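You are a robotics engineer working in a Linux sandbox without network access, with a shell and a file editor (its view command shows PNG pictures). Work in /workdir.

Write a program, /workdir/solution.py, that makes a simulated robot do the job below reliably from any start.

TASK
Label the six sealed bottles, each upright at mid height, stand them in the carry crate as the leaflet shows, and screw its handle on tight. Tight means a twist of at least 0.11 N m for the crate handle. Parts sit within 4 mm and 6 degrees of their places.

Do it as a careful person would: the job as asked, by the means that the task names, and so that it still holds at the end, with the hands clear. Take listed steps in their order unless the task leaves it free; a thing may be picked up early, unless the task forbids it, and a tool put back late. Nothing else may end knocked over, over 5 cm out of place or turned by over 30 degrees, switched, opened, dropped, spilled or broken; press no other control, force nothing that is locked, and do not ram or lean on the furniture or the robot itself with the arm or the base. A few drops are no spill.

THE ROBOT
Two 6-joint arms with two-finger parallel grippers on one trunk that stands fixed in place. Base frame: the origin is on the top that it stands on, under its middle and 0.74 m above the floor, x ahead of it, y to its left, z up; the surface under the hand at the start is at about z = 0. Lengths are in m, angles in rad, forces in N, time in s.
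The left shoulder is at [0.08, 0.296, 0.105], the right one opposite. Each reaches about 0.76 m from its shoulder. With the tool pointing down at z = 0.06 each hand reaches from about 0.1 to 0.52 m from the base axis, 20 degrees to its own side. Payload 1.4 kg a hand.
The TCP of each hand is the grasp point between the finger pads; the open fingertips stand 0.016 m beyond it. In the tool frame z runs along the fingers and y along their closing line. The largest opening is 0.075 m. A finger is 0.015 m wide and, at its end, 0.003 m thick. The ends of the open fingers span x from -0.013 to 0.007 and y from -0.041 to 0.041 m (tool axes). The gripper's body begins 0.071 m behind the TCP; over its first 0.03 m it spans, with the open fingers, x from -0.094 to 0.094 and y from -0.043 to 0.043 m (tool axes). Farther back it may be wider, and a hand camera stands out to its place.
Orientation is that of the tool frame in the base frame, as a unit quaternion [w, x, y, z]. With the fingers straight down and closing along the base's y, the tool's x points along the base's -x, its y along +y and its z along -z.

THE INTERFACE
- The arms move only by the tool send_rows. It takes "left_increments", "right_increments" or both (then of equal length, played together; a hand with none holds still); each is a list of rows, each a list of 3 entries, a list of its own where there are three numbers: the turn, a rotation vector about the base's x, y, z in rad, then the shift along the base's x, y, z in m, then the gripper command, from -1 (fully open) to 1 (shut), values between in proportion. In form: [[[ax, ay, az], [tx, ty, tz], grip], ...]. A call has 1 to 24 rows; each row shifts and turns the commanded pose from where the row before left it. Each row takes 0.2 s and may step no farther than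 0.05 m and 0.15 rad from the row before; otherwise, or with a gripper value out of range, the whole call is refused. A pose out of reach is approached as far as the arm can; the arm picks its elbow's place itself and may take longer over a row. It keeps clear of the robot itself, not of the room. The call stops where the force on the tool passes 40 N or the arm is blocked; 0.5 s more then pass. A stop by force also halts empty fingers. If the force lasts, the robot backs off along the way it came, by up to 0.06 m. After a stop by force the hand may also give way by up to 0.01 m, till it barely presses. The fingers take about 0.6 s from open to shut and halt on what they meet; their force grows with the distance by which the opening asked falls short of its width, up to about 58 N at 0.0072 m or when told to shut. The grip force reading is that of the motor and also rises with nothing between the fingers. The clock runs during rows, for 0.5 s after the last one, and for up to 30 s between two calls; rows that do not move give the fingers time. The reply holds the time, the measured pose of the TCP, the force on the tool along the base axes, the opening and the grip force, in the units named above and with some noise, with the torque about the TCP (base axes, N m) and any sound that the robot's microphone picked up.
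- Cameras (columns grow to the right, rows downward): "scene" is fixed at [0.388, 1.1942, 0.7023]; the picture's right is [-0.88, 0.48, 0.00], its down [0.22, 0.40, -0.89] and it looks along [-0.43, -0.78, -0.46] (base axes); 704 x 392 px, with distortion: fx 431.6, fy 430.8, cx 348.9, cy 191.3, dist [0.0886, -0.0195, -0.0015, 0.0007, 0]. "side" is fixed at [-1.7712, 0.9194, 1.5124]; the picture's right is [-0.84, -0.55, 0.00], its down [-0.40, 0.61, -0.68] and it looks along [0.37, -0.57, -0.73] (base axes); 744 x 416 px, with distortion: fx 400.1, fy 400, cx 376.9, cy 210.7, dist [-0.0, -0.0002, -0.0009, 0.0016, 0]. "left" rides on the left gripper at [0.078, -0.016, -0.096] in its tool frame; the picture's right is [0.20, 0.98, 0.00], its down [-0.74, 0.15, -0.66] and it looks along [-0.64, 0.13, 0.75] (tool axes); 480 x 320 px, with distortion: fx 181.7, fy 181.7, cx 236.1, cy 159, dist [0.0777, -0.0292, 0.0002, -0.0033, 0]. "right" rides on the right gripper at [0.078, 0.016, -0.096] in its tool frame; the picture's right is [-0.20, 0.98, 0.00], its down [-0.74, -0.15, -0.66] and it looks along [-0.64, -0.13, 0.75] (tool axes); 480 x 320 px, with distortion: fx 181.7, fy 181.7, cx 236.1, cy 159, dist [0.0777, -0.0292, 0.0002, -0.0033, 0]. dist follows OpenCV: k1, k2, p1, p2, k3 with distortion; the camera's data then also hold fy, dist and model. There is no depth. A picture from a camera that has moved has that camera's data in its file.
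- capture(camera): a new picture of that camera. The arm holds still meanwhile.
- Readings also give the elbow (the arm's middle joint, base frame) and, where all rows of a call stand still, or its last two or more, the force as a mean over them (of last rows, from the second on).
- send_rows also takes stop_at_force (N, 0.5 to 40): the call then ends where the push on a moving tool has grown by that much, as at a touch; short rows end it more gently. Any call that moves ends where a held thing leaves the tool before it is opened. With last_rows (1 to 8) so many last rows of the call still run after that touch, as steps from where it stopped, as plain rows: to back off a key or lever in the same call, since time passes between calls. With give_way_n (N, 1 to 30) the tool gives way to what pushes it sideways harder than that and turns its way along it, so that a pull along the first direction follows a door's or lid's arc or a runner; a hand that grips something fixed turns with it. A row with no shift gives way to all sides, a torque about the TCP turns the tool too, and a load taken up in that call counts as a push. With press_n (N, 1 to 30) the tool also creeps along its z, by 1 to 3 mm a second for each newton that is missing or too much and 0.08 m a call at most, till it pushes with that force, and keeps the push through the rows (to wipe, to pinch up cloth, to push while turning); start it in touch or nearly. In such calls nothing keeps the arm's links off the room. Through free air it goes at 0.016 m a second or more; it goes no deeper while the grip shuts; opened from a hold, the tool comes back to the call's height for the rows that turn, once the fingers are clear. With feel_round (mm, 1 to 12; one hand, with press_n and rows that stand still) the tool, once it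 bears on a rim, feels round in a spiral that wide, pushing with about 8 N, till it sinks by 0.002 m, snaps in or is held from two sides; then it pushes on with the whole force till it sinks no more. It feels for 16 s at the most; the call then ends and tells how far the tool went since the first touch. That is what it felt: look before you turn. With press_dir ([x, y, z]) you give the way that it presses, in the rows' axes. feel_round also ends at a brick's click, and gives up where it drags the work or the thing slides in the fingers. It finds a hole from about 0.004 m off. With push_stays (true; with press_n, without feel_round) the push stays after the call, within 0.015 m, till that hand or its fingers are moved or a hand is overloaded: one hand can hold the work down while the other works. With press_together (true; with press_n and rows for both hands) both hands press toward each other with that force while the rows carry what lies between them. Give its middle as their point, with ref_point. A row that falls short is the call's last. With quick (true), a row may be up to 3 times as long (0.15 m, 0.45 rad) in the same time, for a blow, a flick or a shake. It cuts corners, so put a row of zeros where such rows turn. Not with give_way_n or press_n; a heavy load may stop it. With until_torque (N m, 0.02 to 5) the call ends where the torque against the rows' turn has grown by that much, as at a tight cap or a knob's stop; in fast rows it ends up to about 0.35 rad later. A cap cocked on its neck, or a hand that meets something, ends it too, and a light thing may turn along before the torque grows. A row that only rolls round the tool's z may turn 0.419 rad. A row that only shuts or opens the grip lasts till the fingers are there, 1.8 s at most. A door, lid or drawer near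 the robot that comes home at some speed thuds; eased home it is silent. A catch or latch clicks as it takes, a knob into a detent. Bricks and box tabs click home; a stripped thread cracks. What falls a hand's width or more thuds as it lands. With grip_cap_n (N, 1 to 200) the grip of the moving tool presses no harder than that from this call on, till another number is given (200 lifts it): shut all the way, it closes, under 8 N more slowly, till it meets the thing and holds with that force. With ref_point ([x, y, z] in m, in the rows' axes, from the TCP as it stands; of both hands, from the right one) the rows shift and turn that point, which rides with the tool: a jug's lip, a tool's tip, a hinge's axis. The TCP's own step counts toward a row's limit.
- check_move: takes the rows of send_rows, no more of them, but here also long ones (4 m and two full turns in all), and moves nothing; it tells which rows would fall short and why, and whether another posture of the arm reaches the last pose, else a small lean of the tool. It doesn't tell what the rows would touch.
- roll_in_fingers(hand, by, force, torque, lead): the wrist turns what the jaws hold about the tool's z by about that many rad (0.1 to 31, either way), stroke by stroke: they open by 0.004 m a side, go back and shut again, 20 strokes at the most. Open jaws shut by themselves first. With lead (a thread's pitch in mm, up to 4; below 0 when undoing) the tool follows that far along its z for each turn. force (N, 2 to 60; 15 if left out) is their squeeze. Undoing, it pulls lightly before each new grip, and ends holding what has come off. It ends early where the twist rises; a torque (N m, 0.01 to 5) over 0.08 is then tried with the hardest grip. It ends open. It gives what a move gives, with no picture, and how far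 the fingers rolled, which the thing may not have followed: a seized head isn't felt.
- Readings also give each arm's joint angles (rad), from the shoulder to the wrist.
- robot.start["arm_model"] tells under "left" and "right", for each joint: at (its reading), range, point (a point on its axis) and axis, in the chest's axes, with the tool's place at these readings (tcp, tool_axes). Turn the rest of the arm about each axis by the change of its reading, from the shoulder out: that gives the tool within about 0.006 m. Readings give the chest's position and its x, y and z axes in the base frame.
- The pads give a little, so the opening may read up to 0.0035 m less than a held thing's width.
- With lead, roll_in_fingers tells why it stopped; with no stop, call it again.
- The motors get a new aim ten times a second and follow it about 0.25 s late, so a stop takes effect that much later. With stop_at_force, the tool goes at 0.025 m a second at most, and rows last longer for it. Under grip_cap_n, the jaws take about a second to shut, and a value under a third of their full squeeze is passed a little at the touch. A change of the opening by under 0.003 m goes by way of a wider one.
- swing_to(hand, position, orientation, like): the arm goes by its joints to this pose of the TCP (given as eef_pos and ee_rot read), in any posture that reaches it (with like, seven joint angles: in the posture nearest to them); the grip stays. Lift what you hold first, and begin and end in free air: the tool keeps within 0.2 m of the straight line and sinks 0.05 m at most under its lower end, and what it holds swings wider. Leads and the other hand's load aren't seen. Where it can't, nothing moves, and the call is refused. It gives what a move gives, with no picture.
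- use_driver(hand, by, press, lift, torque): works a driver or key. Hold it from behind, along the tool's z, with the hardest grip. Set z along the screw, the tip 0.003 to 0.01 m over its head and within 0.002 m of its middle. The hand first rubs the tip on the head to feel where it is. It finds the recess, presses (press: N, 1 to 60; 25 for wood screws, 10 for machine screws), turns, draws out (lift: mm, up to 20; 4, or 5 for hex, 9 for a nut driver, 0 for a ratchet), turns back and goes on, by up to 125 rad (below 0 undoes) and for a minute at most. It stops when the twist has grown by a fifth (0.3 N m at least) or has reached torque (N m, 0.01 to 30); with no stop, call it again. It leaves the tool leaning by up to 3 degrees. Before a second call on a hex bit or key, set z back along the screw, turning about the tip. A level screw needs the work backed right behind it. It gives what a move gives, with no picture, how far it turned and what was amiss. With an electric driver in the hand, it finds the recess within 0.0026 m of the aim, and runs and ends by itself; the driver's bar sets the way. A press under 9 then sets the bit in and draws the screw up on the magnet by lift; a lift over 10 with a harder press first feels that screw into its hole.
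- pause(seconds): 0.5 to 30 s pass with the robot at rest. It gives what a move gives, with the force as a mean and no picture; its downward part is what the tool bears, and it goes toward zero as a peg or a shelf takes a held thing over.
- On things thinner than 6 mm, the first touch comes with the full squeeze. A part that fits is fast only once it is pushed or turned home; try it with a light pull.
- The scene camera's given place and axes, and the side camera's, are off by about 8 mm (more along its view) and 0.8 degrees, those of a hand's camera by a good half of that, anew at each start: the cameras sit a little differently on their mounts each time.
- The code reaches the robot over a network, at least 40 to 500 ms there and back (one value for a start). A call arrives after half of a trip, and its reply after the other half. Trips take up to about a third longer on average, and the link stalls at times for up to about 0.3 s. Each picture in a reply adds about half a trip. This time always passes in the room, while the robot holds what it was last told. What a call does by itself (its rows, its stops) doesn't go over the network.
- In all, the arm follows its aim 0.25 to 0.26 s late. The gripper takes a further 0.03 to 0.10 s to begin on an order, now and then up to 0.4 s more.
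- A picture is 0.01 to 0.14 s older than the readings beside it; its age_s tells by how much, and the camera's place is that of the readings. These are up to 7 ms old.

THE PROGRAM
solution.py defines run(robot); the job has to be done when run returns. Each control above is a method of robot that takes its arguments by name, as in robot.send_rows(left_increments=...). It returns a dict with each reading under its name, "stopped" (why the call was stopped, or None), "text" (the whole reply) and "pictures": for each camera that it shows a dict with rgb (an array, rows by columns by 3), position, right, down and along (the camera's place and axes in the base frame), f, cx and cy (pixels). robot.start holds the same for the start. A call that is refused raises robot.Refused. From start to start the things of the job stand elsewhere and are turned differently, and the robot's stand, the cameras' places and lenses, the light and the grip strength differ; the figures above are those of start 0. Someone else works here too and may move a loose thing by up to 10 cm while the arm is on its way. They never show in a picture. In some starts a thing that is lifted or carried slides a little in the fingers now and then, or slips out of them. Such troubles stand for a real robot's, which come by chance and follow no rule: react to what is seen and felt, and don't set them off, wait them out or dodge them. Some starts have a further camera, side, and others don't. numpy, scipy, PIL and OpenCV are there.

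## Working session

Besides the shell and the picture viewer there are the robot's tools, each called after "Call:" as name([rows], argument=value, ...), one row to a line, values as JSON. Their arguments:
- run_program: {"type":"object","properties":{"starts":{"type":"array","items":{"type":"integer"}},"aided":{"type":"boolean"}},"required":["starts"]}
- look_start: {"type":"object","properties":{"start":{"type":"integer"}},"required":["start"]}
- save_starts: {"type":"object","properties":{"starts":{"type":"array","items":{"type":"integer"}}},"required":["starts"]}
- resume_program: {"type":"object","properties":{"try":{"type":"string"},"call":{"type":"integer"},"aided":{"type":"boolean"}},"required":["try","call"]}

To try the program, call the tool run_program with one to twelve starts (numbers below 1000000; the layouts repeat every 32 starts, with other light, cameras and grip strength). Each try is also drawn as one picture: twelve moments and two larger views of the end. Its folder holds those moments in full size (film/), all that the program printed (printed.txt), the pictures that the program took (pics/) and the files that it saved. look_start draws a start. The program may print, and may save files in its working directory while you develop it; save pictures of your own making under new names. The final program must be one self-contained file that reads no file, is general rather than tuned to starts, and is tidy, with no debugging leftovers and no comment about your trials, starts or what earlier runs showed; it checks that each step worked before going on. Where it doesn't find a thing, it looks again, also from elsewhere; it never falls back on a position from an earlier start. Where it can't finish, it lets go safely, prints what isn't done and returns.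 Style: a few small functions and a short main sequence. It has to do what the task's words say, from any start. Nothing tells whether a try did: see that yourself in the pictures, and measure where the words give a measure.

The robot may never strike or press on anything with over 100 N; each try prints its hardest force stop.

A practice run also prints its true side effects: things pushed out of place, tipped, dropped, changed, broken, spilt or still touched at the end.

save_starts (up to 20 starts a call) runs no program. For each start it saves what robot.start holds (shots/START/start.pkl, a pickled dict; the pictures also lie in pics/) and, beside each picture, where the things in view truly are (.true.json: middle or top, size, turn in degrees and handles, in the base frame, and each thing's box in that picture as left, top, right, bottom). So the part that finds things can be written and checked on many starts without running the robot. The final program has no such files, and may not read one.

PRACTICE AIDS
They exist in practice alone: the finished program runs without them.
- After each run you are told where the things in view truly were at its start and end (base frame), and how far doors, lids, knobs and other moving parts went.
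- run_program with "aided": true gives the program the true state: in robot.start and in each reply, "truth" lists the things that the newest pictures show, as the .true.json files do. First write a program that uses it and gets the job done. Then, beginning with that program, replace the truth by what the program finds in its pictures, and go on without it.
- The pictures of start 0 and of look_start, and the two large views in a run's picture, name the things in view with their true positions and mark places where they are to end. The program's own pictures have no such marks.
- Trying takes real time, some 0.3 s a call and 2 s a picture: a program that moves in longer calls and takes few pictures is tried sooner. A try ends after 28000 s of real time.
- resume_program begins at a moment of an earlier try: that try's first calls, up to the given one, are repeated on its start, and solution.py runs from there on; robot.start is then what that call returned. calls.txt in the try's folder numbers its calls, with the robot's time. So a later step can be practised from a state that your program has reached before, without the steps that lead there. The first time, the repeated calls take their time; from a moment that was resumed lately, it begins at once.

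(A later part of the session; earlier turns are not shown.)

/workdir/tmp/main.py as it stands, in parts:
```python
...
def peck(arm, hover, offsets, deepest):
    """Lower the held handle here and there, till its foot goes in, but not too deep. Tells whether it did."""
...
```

Call:
run_program(starts=[300000,300008,400003,400012,400023,400031], aided=true)

```text
start 300000: the program ran to its end; ended at 651 s after 363 calls; force stops 0; side effects: none; picture: runs/038_start300000/film.png
truly, at the start (base frame, m): carry crate middle [0.377, 0.058, 0.031], turned -92.0 degrees; sealed bottle middle [0.188, 0.19, 0.079], turned -57.0 degrees; sticky label middle [0.18, -0.088, 0.042], turned -173.0 degrees; sealed bottle middle [0.275, 0.202, 0.079], turned 50.0 degrees; sticky label middle [0.186, -0.143, 0.042], turned -173.0 degrees; sealed bottle middle [0.456, 0.264, 0.079], turned 102.0 degrees; sticky label middle [0.193, -0.198, 0.042], turned -173.0 degrees; sealed bottle middle [0.009, 0.148, 0.079], turned 95.0 degrees; sticky label middle [0.245, -0.081, 0.042], turned -173.0 degrees; sealed bottle middle [0.284, 0.363, 0.079], turned 7.0 degrees; sticky label middle [0.252, -0.135, 0.042], turned -173.0 degrees; sealed bottle middle [0.46, 0.366, 0.079], turned 98.0 degrees; sticky label middle [0.258, -0.19, 0.042], turned -173.0 degrees; crate handle middle [0.394, -0.15, 0.088], turned -59.0 degrees; funnel lid middle [0.386, -0.363, 0.013], turned -90.0 degrees; funnel lid middle [0.298, -0.363, 0.013], turned -90.0 degrees
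truly, at the end (base frame, m): carry crate middle [0.377, 0.058, 0.031], turned -92.0 degrees; sealed bottle middle [0.203, 0.017, 0.043], turned -174.0 degrees; sticky label middle [0.18, -0.088, 0.042], turned -173.0 degrees; sealed bottle middle [0.275, 0.202, 0.079], turned 50.0 degrees; sticky label middle [0.186, -0.143, 0.042], turned -173.0 degrees; sealed bottle middle [0.456, 0.264, 0.079], turned 102.0 degrees; sealed bottle middle [0.009, 0.148, 0.079], turned 95.0 degrees; sticky label middle [0.205, -0.093, 0.016], turned 7.0 degrees; sealed bottle middle [0.284, 0.363, 0.079], turned 7.0 degrees; sticky label middle [0.252, -0.135, 0.042], turned -173.0 degrees; sealed bottle middle [0.46, 0.366, 0.079], turned 98.0 degrees; sticky label middle [0.258, -0.19, 0.042], turned -173.0 degrees; crate handle middle [0.394, -0.15, 0.088], turned -59.0 degrees; filling funnel middle [0.21, -0.453, 0.041], turned -90.0 degrees; filling funnel middle [0.298, -0.453, 0.041], turned -90.0 degrees; filling funnel middle [0.386, -0.453, 0.041], turned -90.0 degrees
59 setback: a thing is not where it was
102 setback: a thing is not where it was
145 setback: a thing is not where it was
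188 setback: a thing is not where it was
231 setback: a thing is not where it was
274 setback: a thing is not where it was
317 setback: a thing is not where it was
360 setback: a thing is not where it was
363 not done: 6 bottles to label, 6 bottles to crate, 1 handle to screw tight
ran to the end at call 363 t 650.6

start 300008: the program ran to its end; ended at 891 s after 473 calls; force stops 0; side effects: none; picture: runs/038_start300008/film.png
truly, at the start (base frame, m): carry crate middle [0.41, 0.215, 0.031], turned -84.0 degrees; sealed bottle middle [0.182, 0.406, 0.079], turned -147.0 degrees; sticky label middle [0.291, 0.046, 0.042], turned 158.0 degrees; sealed bottle middle [0.269, 0.375, 0.079], turned -101.0 degrees; sticky label middle [0.271, -0.005, 0.042], turned 158.0 degrees; sealed bottle middle [0.437, 0.408, 0.079], turned -89.0 degrees; sticky label middle [0.251, -0.056, 0.042], turned 158.0 degrees; sealed bottle middle [0.048, 0.538, 0.025], turned 1.0 degrees; sticky label middle [0.353, 0.022, 0.042], turned 158.0 degrees; sealed bottle middle [0.339, 0.449, 0.079], turned -97.0 degrees; sticky label middle [0.332, -0.029, 0.042], turned 158.0 degrees; sealed bottle middle [0.503, 0.543, 0.079], turned 31.0 degrees; sticky label middle [0.312, -0.08, 0.042], turned 158.0 degrees; crate handle middle [0.447, 0.014, 0.088], turned -98.0 degrees; filling funnel middle [0.348, -0.253, 0.041], turned -90.0 degrees; filling funnel middle [0.436, -0.253, 0.041], turned -90.0 degrees
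truly, at the end (base frame, m): carry crate middle [0.41, 0.215, 0.031], turned -84.0 degrees; sealed bottle middle [0.253, 0.227, 0.043], turned 0.0 degrees; sticky label middle [0.238, 0.501, 0.079], turned -121.0 degrees; sealed bottle middle [0.269, 0.375, 0.079], turned -101.0 degrees; sticky label middle [0.186, 0.222, 0.004], turned -29.0 degrees; sealed bottle middle [0.437, 0.408, 0.079], turned -89.0 degrees; sticky label middle [0.25, -0.056, 0.042], turned 158.0 degrees; sealed bottle middle [0.257, 0.489, 0.079], turned -131.0 degrees; sticky label middle [0.352, 0.022, 0.042], turned 158.0 degrees; sealed bottle middle [0.339, 0.449, 0.079], turned -97.0 degrees; sticky label middle [0.332, -0.029, 0.042], turned 158.0 degrees; sealed bottle middle [0.503, 0.543, 0.079], turned 31.0 degrees; sticky label middle [0.312, -0.08, 0.042], turned 158.0 degrees; crate handle middle [0.447, 0.014, 0.088], turned -98.0 degrees; spacer middle [0.223, -0.325, 0.025], turned -90.0 degrees; stand base middle [0.318, -0.465, 0.111], turned -90.0 degrees
128 setback: stopped in row 8 (left hand): the held thing left the tool; the commanded pose is now the measured one
177 setback: the grip missed
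225 setback: the grip missed
275 setback: the grip missed
324 setback: the grip missed
373 setback: the grip missed
421 setback: the grip missed
469 setback: the grip missed
473 not done: 5 bottles to label, 6 bottles to crate, 1 handle to screw tight
ran to the end at call 473 t 890.5

start 400003: the program ran to its end; ended at 2015 s after 903 calls; force stops 0; side effects: none; picture: runs/038_start400003/film.png
truly, at the start (base frame, m): carry crate middle [0.41, 0.389, 0.031], turned -153.0 degrees; sealed bottle middle [0.141, 0.457, 0.079], turned 127.0 degrees; sticky label middle [0.191, 0.222, 0.042], turned -162.0 degrees; sealed bottle middle [0.337, 0.554, 0.079], turned -148.0 degrees; sticky label middle [0.207, 0.169, 0.042], turned -162.0 degrees; sealed bottle middle [0.482, 0.573, 0.079], turned -148.0 degrees; sticky label middle [0.224, 0.117, 0.042], turned -162.0 degrees; sealed bottle middle [0.249, 0.634, 0.079], turned -115.0 degrees; sticky label middle [0.254, 0.242, 0.042], turned -162.0 degrees; sealed bottle middle [0.371, 0.675, 0.079], turned 117.0 degrees; sticky label middle [0.27, 0.189, 0.042], turned -162.0 degrees; sealed bottle middle [0.545, 0.675, 0.079], turned -14.0 degrees; sticky label middle [0.287, 0.137, 0.042], turned -162.0 degrees; crate handle middle [0.453, 0.175, 0.088], turned -115.0 degrees; drip tray middle [0.428, -0.315, 0.011], turned -90.0 degrees; stand base middle [0.318, -0.315, 0.111], turned -90.0 degrees
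truly, at the end (base frame, m): carry crate middle [0.41, 0.387, 0.031], turned -154.0 degrees; sealed bottle middle [0.346, 0.395, 0.083], turned -2.0 degrees; sealed bottle middle [0.446, 0.443, 0.083], turned 106.0 degrees; sealed bottle middle [0.396, 0.419, 0.083], turned 126.0 degrees; sealed bottle middle [0.427, 0.356, 0.083], turned -58.0 degrees; sticky label middle [0.436, 0.337, 0.083], turned 23.0 degrees; sealed bottle middle [0.477, 0.381, 0.083], turned 179.0 degrees; sticky label middle [0.487, 0.361, 0.082], turned 26.0 degrees; sealed bottle middle [0.377, 0.331, 0.083], turned 35.0 degrees; sticky label middle [0.384, 0.311, 0.082], turned 19.0 degrees; crate handle middle [0.41, 0.387, 0.126], turned -76.0 degrees; stand base middle [0.318, -0.315, 0.111], turned -90.0 degrees; bottle cradle middle [0.254, 0.413, 0.018], turned -90.0 degrees; thumb nut middle [0.223, -0.232, 0.008], turned 90.0 degrees; drip tray middle [0.428, -0.315, 0.011], turned -90.0 degrees; spacer middle [0.223, -0.175, 0.025], turned -90.0 degrees
331 setback: a thing is not where it was
633 setback: a thing is not where it was
677 setback: a thing is not where it was
721 setback: a thing is not where it was
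780 setback: a thing is not where it was
903 done
ran to the end at call 903 t 2015.4

start 400012: the program ran to its end; ended at 2084 s after 875 calls; force stops 0; side effects: none; picture: runs/038_start400012/film.png
truly, at the start (base frame, m): carry crate middle [0.425, 0.203, 0.031], turned -78.0 degrees; sealed bottle middle [0.158, 0.315, 0.079], turned 125.0 degrees; sticky label middle [0.261, 0.055, 0.042], turned 167.0 degrees; sealed bottle middle [0.402, 0.35, 0.079], turned -26.0 degrees; sticky label middle [0.248, 0.002, 0.042], turned 167.0 degrees; sealed bottle middle [0.491, 0.351, 0.079], turned 127.0 degrees; sticky label middle [0.236, -0.052, 0.042], turned 167.0 degrees; sealed bottle middle [0.249, 0.36, 0.079], turned -112.0 degrees; sticky label middle [0.325, 0.04, 0.042], turned 167.0 degrees; sealed bottle middle [0.304, 0.493, 0.079], turned 141.0 degrees; sticky label middle [0.313, -0.013, 0.042], turned 167.0 degrees; sealed bottle middle [0.408, 0.463, 0.079], turned -133.0 degrees; sticky label middle [0.3, -0.067, 0.042], turned 167.0 degrees; crate handle middle [0.443, 0.054, 0.088], turned -86.0 degrees; filling funnel middle [0.436, -0.303, 0.041], turned -90.0 degrees; filling funnel middle [0.348, -0.303, 0.041], turned -90.0 degrees
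truly, at the end (base frame, m): carry crate middle [0.426, 0.203, 0.031], turned -79.0 degrees; sealed bottle middle [0.395, 0.195, 0.083], turned 114.0 degrees; sticky label middle [0.374, 0.19, 0.079], turned -76.0 degrees; sealed bottle middle [0.382, 0.25, 0.083], turned -7.0 degrees; sticky label middle [0.472, 0.267, 0.087], turned 102.0 degrees; sealed bottle middle [0.406, 0.141, 0.083], turned 130.0 degrees; sticky label middle [0.362, 0.243, 0.081], turned -73.0 degrees; sealed bottle middle [0.451, 0.263, 0.083], turned 60.0 degrees; sticky label middle [0.483, 0.212, 0.089], turned 101.0 degrees; sealed bottle middle [0.462, 0.208, 0.083], turned -58.0 degrees; sticky label middle [0.493, 0.159, 0.084], turned 106.0 degrees; sealed bottle middle [0.473, 0.154, 0.083], turned 43.0 degrees; sticky label middle [0.384, 0.137, 0.079], turned -82.0 degrees; crate handle middle [0.426, 0.203, 0.126], turned -107.0 degrees; filling funnel middle [0.26, -0.303, 0.041], turned -90.0 degrees; spacer middle [0.223, -0.375, 0.025], turned -90.0 degrees
173 setback: a thing is not where it was
222 setback: stopped in row 13 (left hand): the held thing left the tool; the commanded pose is now the measured one
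556 setback: a label is out of sight
875 done
ran to the end at call 875 t 2083.7

start 400023: the program ran to its end; ended at 3074 s after 1387 calls; force stops 0; side effects: none; picture: runs/038_start400023/film.png
truly, at the start (base frame, m): carry crate middle [0.345, -0.018, 0.031], turned 179.0 degrees; sealed bottle middle [0.089, 0.111, 0.079], turned 18.0 degrees; sealed bottle middle [0.183, 0.194, 0.079], turned 40.0 degrees; sealed bottle middle [0.368, 0.169, 0.079], turned 37.0 degrees; sticky label middle [0.242, -0.249, 0.042], turned -175.0 degrees; sealed bottle middle [0.27, 0.2, 0.079], turned -9.0 degrees; sealed bottle middle [0.281, 0.354, 0.079], turned 134.0 degrees; sticky label middle [0.303, -0.188, 0.042], turned -175.0 degrees; sealed bottle middle [0.409, 0.251, 0.079], turned 179.0 degrees; sticky label middle [0.308, -0.243, 0.042], turned -175.0 degrees; crate handle middle [0.398, -0.169, 0.088], turned -98.0 degrees; funnel lid middle [0.386, -0.363, 0.013], turned -90.0 degrees; funnel lid middle [0.298, -0.363, 0.013], turned -90.0 degrees; handle stand middle [0.398, -0.169, 0.02], turned -98.0 degrees; filling funnel middle [0.386, -0.453, 0.041], turned -90.0 degrees; label rack middle [0.27, -0.191, 0.023], turned -85.0 degrees
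truly, at the end (base frame, m): carry crate middle [0.347, -0.015, 0.031], turned 179.0 degrees; sealed bottle middle [0.347, -0.049, 0.083], turned -163.0 degrees; sticky label middle [0.29, -0.07, 0.082], turned -4.0 degrees; sealed bottle middle [0.292, -0.049, 0.083], turned 166.0 degrees; sealed bottle middle [0.403, -0.052, 0.083], turned 178.0 degrees; sticky label middle [0.404, -0.073, 0.076], turned 4.0 degrees; sealed bottle middle [0.404, 0.017, 0.083], turned -68.0 degrees; sticky label middle [0.348, -0.071, 0.087], turned 6.0 degrees; sealed bottle middle [0.286, 0.026, 0.085], turned 39.0 degrees; sealed bottle middle [0.349, 0.021, 0.083], turned 103.0 degrees; crate handle middle [0.387, -0.225, 0.014], turned 70.0 degrees; filling funnel middle [0.21, -0.453, 0.041], turned -90.0 degrees; filling funnel middle [0.298, -0.453, 0.041], turned -90.0 degrees; filling funnel middle [0.386, -0.453, 0.041], turned -90.0 degrees; funnel rack middle [0.298, -0.453, 0.017], turned 0.0 degrees; funnel lid middle [0.21, -0.363, 0.013], turned -90.0 degrees
346 setback: a thing is not where it was
390 setback: a thing is not where it was
596 setback: stopped in row 19 (left hand): the held thing left the tool; the commanded pose is now the measured one
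680 setback: a thing is not where it was
723 setback: a thing is not where it was
1061 setback: the handle does not go onto its stud
1331 setback: something is in the way
1383 setback: a thing is not where it was
1387 not done: 1 handle to screw tight
ran to the end at call 1387 t 3073.7

start 400031: the program ran to its end; ended at 1403 s after 689 calls; force stops 0; side effects: none; picture: runs/038_start400031/film.png
truly, at the start (base frame, m): carry crate middle [0.312, 0.175, 0.031], turned 0.0 degrees; sealed bottle middle [0.111, 0.415, 0.079], turned -2.0 degrees; sticky label middle [0.124, 0.006, 0.042], turned -153.0 degrees; sealed bottle middle [0.23, 0.352, 0.025], turned 2.0 degrees; sticky label middle [0.149, -0.042, 0.042], turned -153.0 degrees; sealed bottle middle [0.336, 0.487, 0.025], turned -22.0 degrees; sticky label middle [0.175, -0.091, 0.042], turned -153.0 degrees; sealed bottle middle [0.065, 0.491, 0.079], turned 143.0 degrees; sticky label middle [0.183, 0.037, 0.042], turned -153.0 degrees; sealed bottle middle [0.279, 0.513, 0.079], turned 21.0 degrees; sticky label middle [0.208, -0.012, 0.042], turned -153.0 degrees; sealed bottle middle [0.408, 0.454, 0.079], turned -154.0 degrees; sticky label middle [0.233, -0.061, 0.042], turned -153.0 degrees; crate handle middle [0.329, -0.03, 0.088], turned -91.0 degrees; filling funnel middle [0.336, -0.303, 0.041], turned -90.0 degrees; funnel lid middle [0.336, -0.213, 0.013], turned -90.0 degrees
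truly, at the end (base frame, m): carry crate middle [0.312, 0.175, 0.031], turned 0.0 degrees; sealed bottle middle [0.138, 0.519, 0.079], turned -67.0 degrees; sticky label middle [0.023, 0.491, 0.077], turned 85.0 degrees; sealed bottle middle [0.208, 0.458, 0.025], turned -35.0 degrees; sticky label middle [0.323, 0.298, 0.076], turned -22.0 degrees; sealed bottle middle [0.303, 0.413, 0.079], turned -39.0 degrees; sticky label middle [0.175, -0.091, 0.042], turned -153.0 degrees; sealed bottle middle [0.001, 0.492, 0.079], turned -118.0 degrees; sticky label middle [0.121, 0.507, 0.078], turned -56.0 degrees; sealed bottle middle [0.253, 0.328, 0.079], turned -38.0 degrees; sticky label middle [0.283, 0.42, 0.077], turned -108.0 degrees; sealed bottle middle [0.332, 0.318, 0.079], turned -100.0 degrees; sticky label middle [0.247, 0.308, 0.078], turned -16.0 degrees; crate handle middle [0.329, -0.03, 0.088], turned -91.0 degrees; filling funnel middle [0.248, -0.303, 0.041], turned -90.0 degrees; filling funnel middle [0.16, -0.303, 0.041], turned -90.0 degrees
58 setback: a thing is not where it was
261 setback: a thing is not where it was
405 setback: no bare bottle can be got at
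447 setback: no bare bottle can be got at
488 setback: no bare bottle can be got at
603 setback: no bare bottle can be got at
645 setback: no bare bottle can be got at
686 setback: no bare bottle can be got at
689 not done: 1 bottles to label, 6 bottles to crate, 1 handle to screw tight
ran to the end at call 689 t 1402.8
```

```bash
cd /workdir
grep -v "views 19\|share" runs/038_start300000/log.txt | head -22 | cut -c1-150; echo; grep -v "views 19\|share" runs/038_start300008/log.txt | sed -n 1,60p | cut -c1-150
```

```text
/workdir/runs/038_start300000
[3 t5] survey
   offsets [-0.   0.2  0.9  0.7  1.1 -0.7] mount [-9.  -2.2  6. ]
[42 t41] pick_up
   44 fit bottle views 1 move [ 4.3 -3.4  1.1] rot [-0.   0.2  0. ] hits 0.46 err [ 3.5 -4.6] z 79.0 tilt 0 yaw -0.0/-57.0
   45 settle [ 0.   0.3 -0.3] [-0.1 -0.1 -0. ] pitch 30
   48 gap 31.7 > 31.7
[48 t83] lay_in_cradle r 0.17 az -41
   50 load [-0.2 -0.7 -2.9] [ 0.4 -0.9 -0. ] err [-0.7 -2.7] z 126.0 tilt 24 yaw -45.0/-105.0
   50 fit cradle views 1 move [-2.7  0.1  0. ] rot [-0.  -0.  -0.5] hits 0.47 err [-4.5 -2.7] z 18.0 tilt 0 yaw -90.0/-90.0
   52 settle [-0.6 -0.2 -1.7] [ 0.2  0.3 -0.1] pitch 3
[57 t104] take_label
   59 fit label views 1 move [ 5.   8.4 -0.7] rot [ 0.1 -0.  -0.1] hits 0.20 
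   59 PRINT setback: a thing is not where it was
[59 t110] let_go
[61 t113] survey
   offsets [ 0.   0.1  0.6  1.   1.3 -0.4] mount [-8.8 -2.2  6.1]
[100 t151] take_label
   102 fit label views 1 move [10.4  5.6 -1.2] rot [ 0.2 -0.1 -1.3] hits 0.18 
   102 PRINT setback: a thing is not where it was
[102 t186] let_go
[104 t190] survey

/workdir/runs/038_start300008
[3 t6] survey
   offsets [-0.   0.1 -1.9  0.6 -1.7 -1. ] mount [ 8.   0.6 -1.7]
[42 t42] carry_to_cradle
   45 fit bottle views 1 move [-3.   0.1 -1.7] rot [-0.1 -0.  -0.1] hits 0.35 err [-1.4  9.6] z 25.0 tilt 90 yaw -89.5/1.0
   47 settle [-0.2 -0.6  0.4] [-0.1  0.   0. ] pitch 5
   50 gap 48.6 > 48.6
   53 fit cradle views 1 move [-0.6 -1.7 -0.3] rot [-0.1  0.1 -1. ] hits 0.42 err [-0.3 -2.2] z 18.0 tilt 0 yaw -92.3/-90.0
   55 settle [ 0.8 -0.6 -0.2] [-0.   0.1 -0.4] pitch 5
[58 t110] take_label
   60 fit label views 1 move [3.5 2.7 1.4] rot [-0.4  0.4  2.5] hits 0.67 
   63 settle [ 0.5 -0.1 -1. ] [ 0.1 -0.   0.2] pitch 5
   68 gap 36.8 > 36.8
[68 t133] stick_label r 0.21 az -21
   70 load [0.9 0.  0.8] [ 0.   0.9 -0. ] err [ 0.4 -0.6] z 112.0 tilt 1 yaw 177.8/179.0
   70 fit bottle views 1 move [ 2.5 -4.8 -0.4] rot [ 0.  -0.   0.2] hits 0.55 err [ 1.5 -2.5] z 43.0 tilt 90 yaw 88.0/-180.0
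   72 settle [ 0.3 -0.2 -0.7] [0.1 0.1 0.1] pitch 6
   78 settle [-0.2 -0.1  0.5] [ 0.  -0.1 -0.1] pitch 5
   82 fit bottle views 1 move [-1.   0.7 -1.3] rot [-0.2  0.   0.8] hits 0.43 err [ 0.5 -1.8] z 43.0 tilt 90 yaw -91.2/-180.0
   82 label 80.9 true height 78.5 spin err 0.2 radial 21.0
   82 PRINT label stuck 81 mm above the bottom
[82 t162] raise_up
   84 fit bottle views 1 move [-0.1 -3.5  0.2] rot [-0.   0.   0.1] hits 0.58 err [ 0.4 -5.3] z 43.0 tilt 90 yaw 0.3/-180.0
   85 settle [-0.1  0.1 -0.2] [ 0.1 -0.1 -0.1] pitch 10
   88 gap 32.2 > 32.1
[89 t177] stand_down r 0.21 az -23
   92 load [14.   1.9 -1. ] [-0.6  1.4  0. ] err [6.5 0.9] z 96.0 tilt 4 yaw 143.4/-130.0
   94 settle [-0.3  0.3 -0.9] [0.  0.2 0.3] pitch 17
   98 fit bottle views 1 move [-4.9  1.4  0.2] rot [ 0.3 -0.1 -0. ] hits 0.60 err [3.6 2.5] z 79.0 tilt 0 yaw 142.6/-131.0
   98 label 77.7 true height 78.5 spin err -3.8 radial 22.5
[98 t196] pick_up
   100 fit bottle views 1 move [-2.6  0.1  0.5] rot [ 0.  -0.1 -0. ] hits 0.64 err [1.9 2.2] z 79.0 tilt 0 yaw 0.0/-147.0
   102 settle [-0.7 -0.3  0.7] [ 0.1 -0.2 -0.2] pitch 30
   105 gap 32.1 > 32.1
[105 t214] lay_in_cradle r 0.16 az 41
   108 load [-2.8  0.3  0.3] [-0.1 -0.6  0. ] err [ 0.7 -0.7] z 125.0 tilt 28 yaw -131.1/86.0
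   108 fit cradle views 1 move [0.  0.6 0.5] rot [-0.1  0.   0.6] hits 0.59 err [-0.3 -1.6] z 18.0 tilt 0 yaw -91.7/-90.0
   110 settle [-0.4 -0.2  0.7] [-0.1 -0.1 -0.4] pitch 10
[115 t239] take_label
   117 fit label views 1 move [ 0.5 -0.   1.1] rot [-0.2  0.3 -0. ] hits 0.71 
   119 settle [ 0.1 -0.4  0.1] [-0.1  0.1 -0.2] pitch 5
   124 gap 36.7 > 36.7
[124 t258] stick_label r 0.21 az -21
   126 load [-0.7  0.  -0.4] [-0.  -0.3 -0. ] err [ 0.2 -2.1] z 116.0 tilt 1 yaw 178.7/180.0
   126 fit bottle views 1 move [ 0.2 -4.  -0.3] rot [-0.   0.   0.9] hits 0.67 err [-0.6 -3.1] z 43.0 tilt 90 yaw -90.8/0.0
   128 STOP stopped in row 8 (left hand): the held thing left the tool; the commanded pose is now the measured one 
   128 PRINT setback: stopped in row 8 (left hand): the held thing left the tool; the commanded pose is now the measured one
[128 t270] let_go
[130 t273] survey
   offsets [-0.  -0.  -1.3  0.4 -1.2 -0.1] mount [ 8.4  0.9 -1.5]
   169 label 74.5 true height 78.5 spin err 1.3 radial 22.5
[169 t309] take_label
   171 fit label views 1 move [-2.   2.2  0.6] rot [0.1 0.1 0.2] hits 0.51 
   173 settle [-0.5  0.2 -0.8] [ 0.2 -0.1  0.2] pitch 5
   177 PRINT setback: the grip missed
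[177 t358] let_go
[179 t360] survey
   offsets [-0.  -0.  -2.   1.  -1.1  0.1] mount [ 8.3  1.  -1.6]
   218 label 74.3 true height 78.5 spin err 1.0 radial 22.5
[218 t397] take_label
```

```bash
cd /workdir; wc -l src/*.py; ls runs | tail -8
```

```text
  161 src/a_base.py
  148 src/b_shapes.py
  244 src/c_vision.py
  179 src/d_search.py
  271 src/e_motion.py
  213 src/f_survey.py
  222 src/g_bottles.py
  156 src/h_labels.py
  131 src/i_crate.py
  149 src/j_handle.py
   71 src/k_main.py
 1945 total
037_start200003
037_start200007
038_start300000
038_start300008
038_start400003
038_start400012
038_start400023
038_start400031
```

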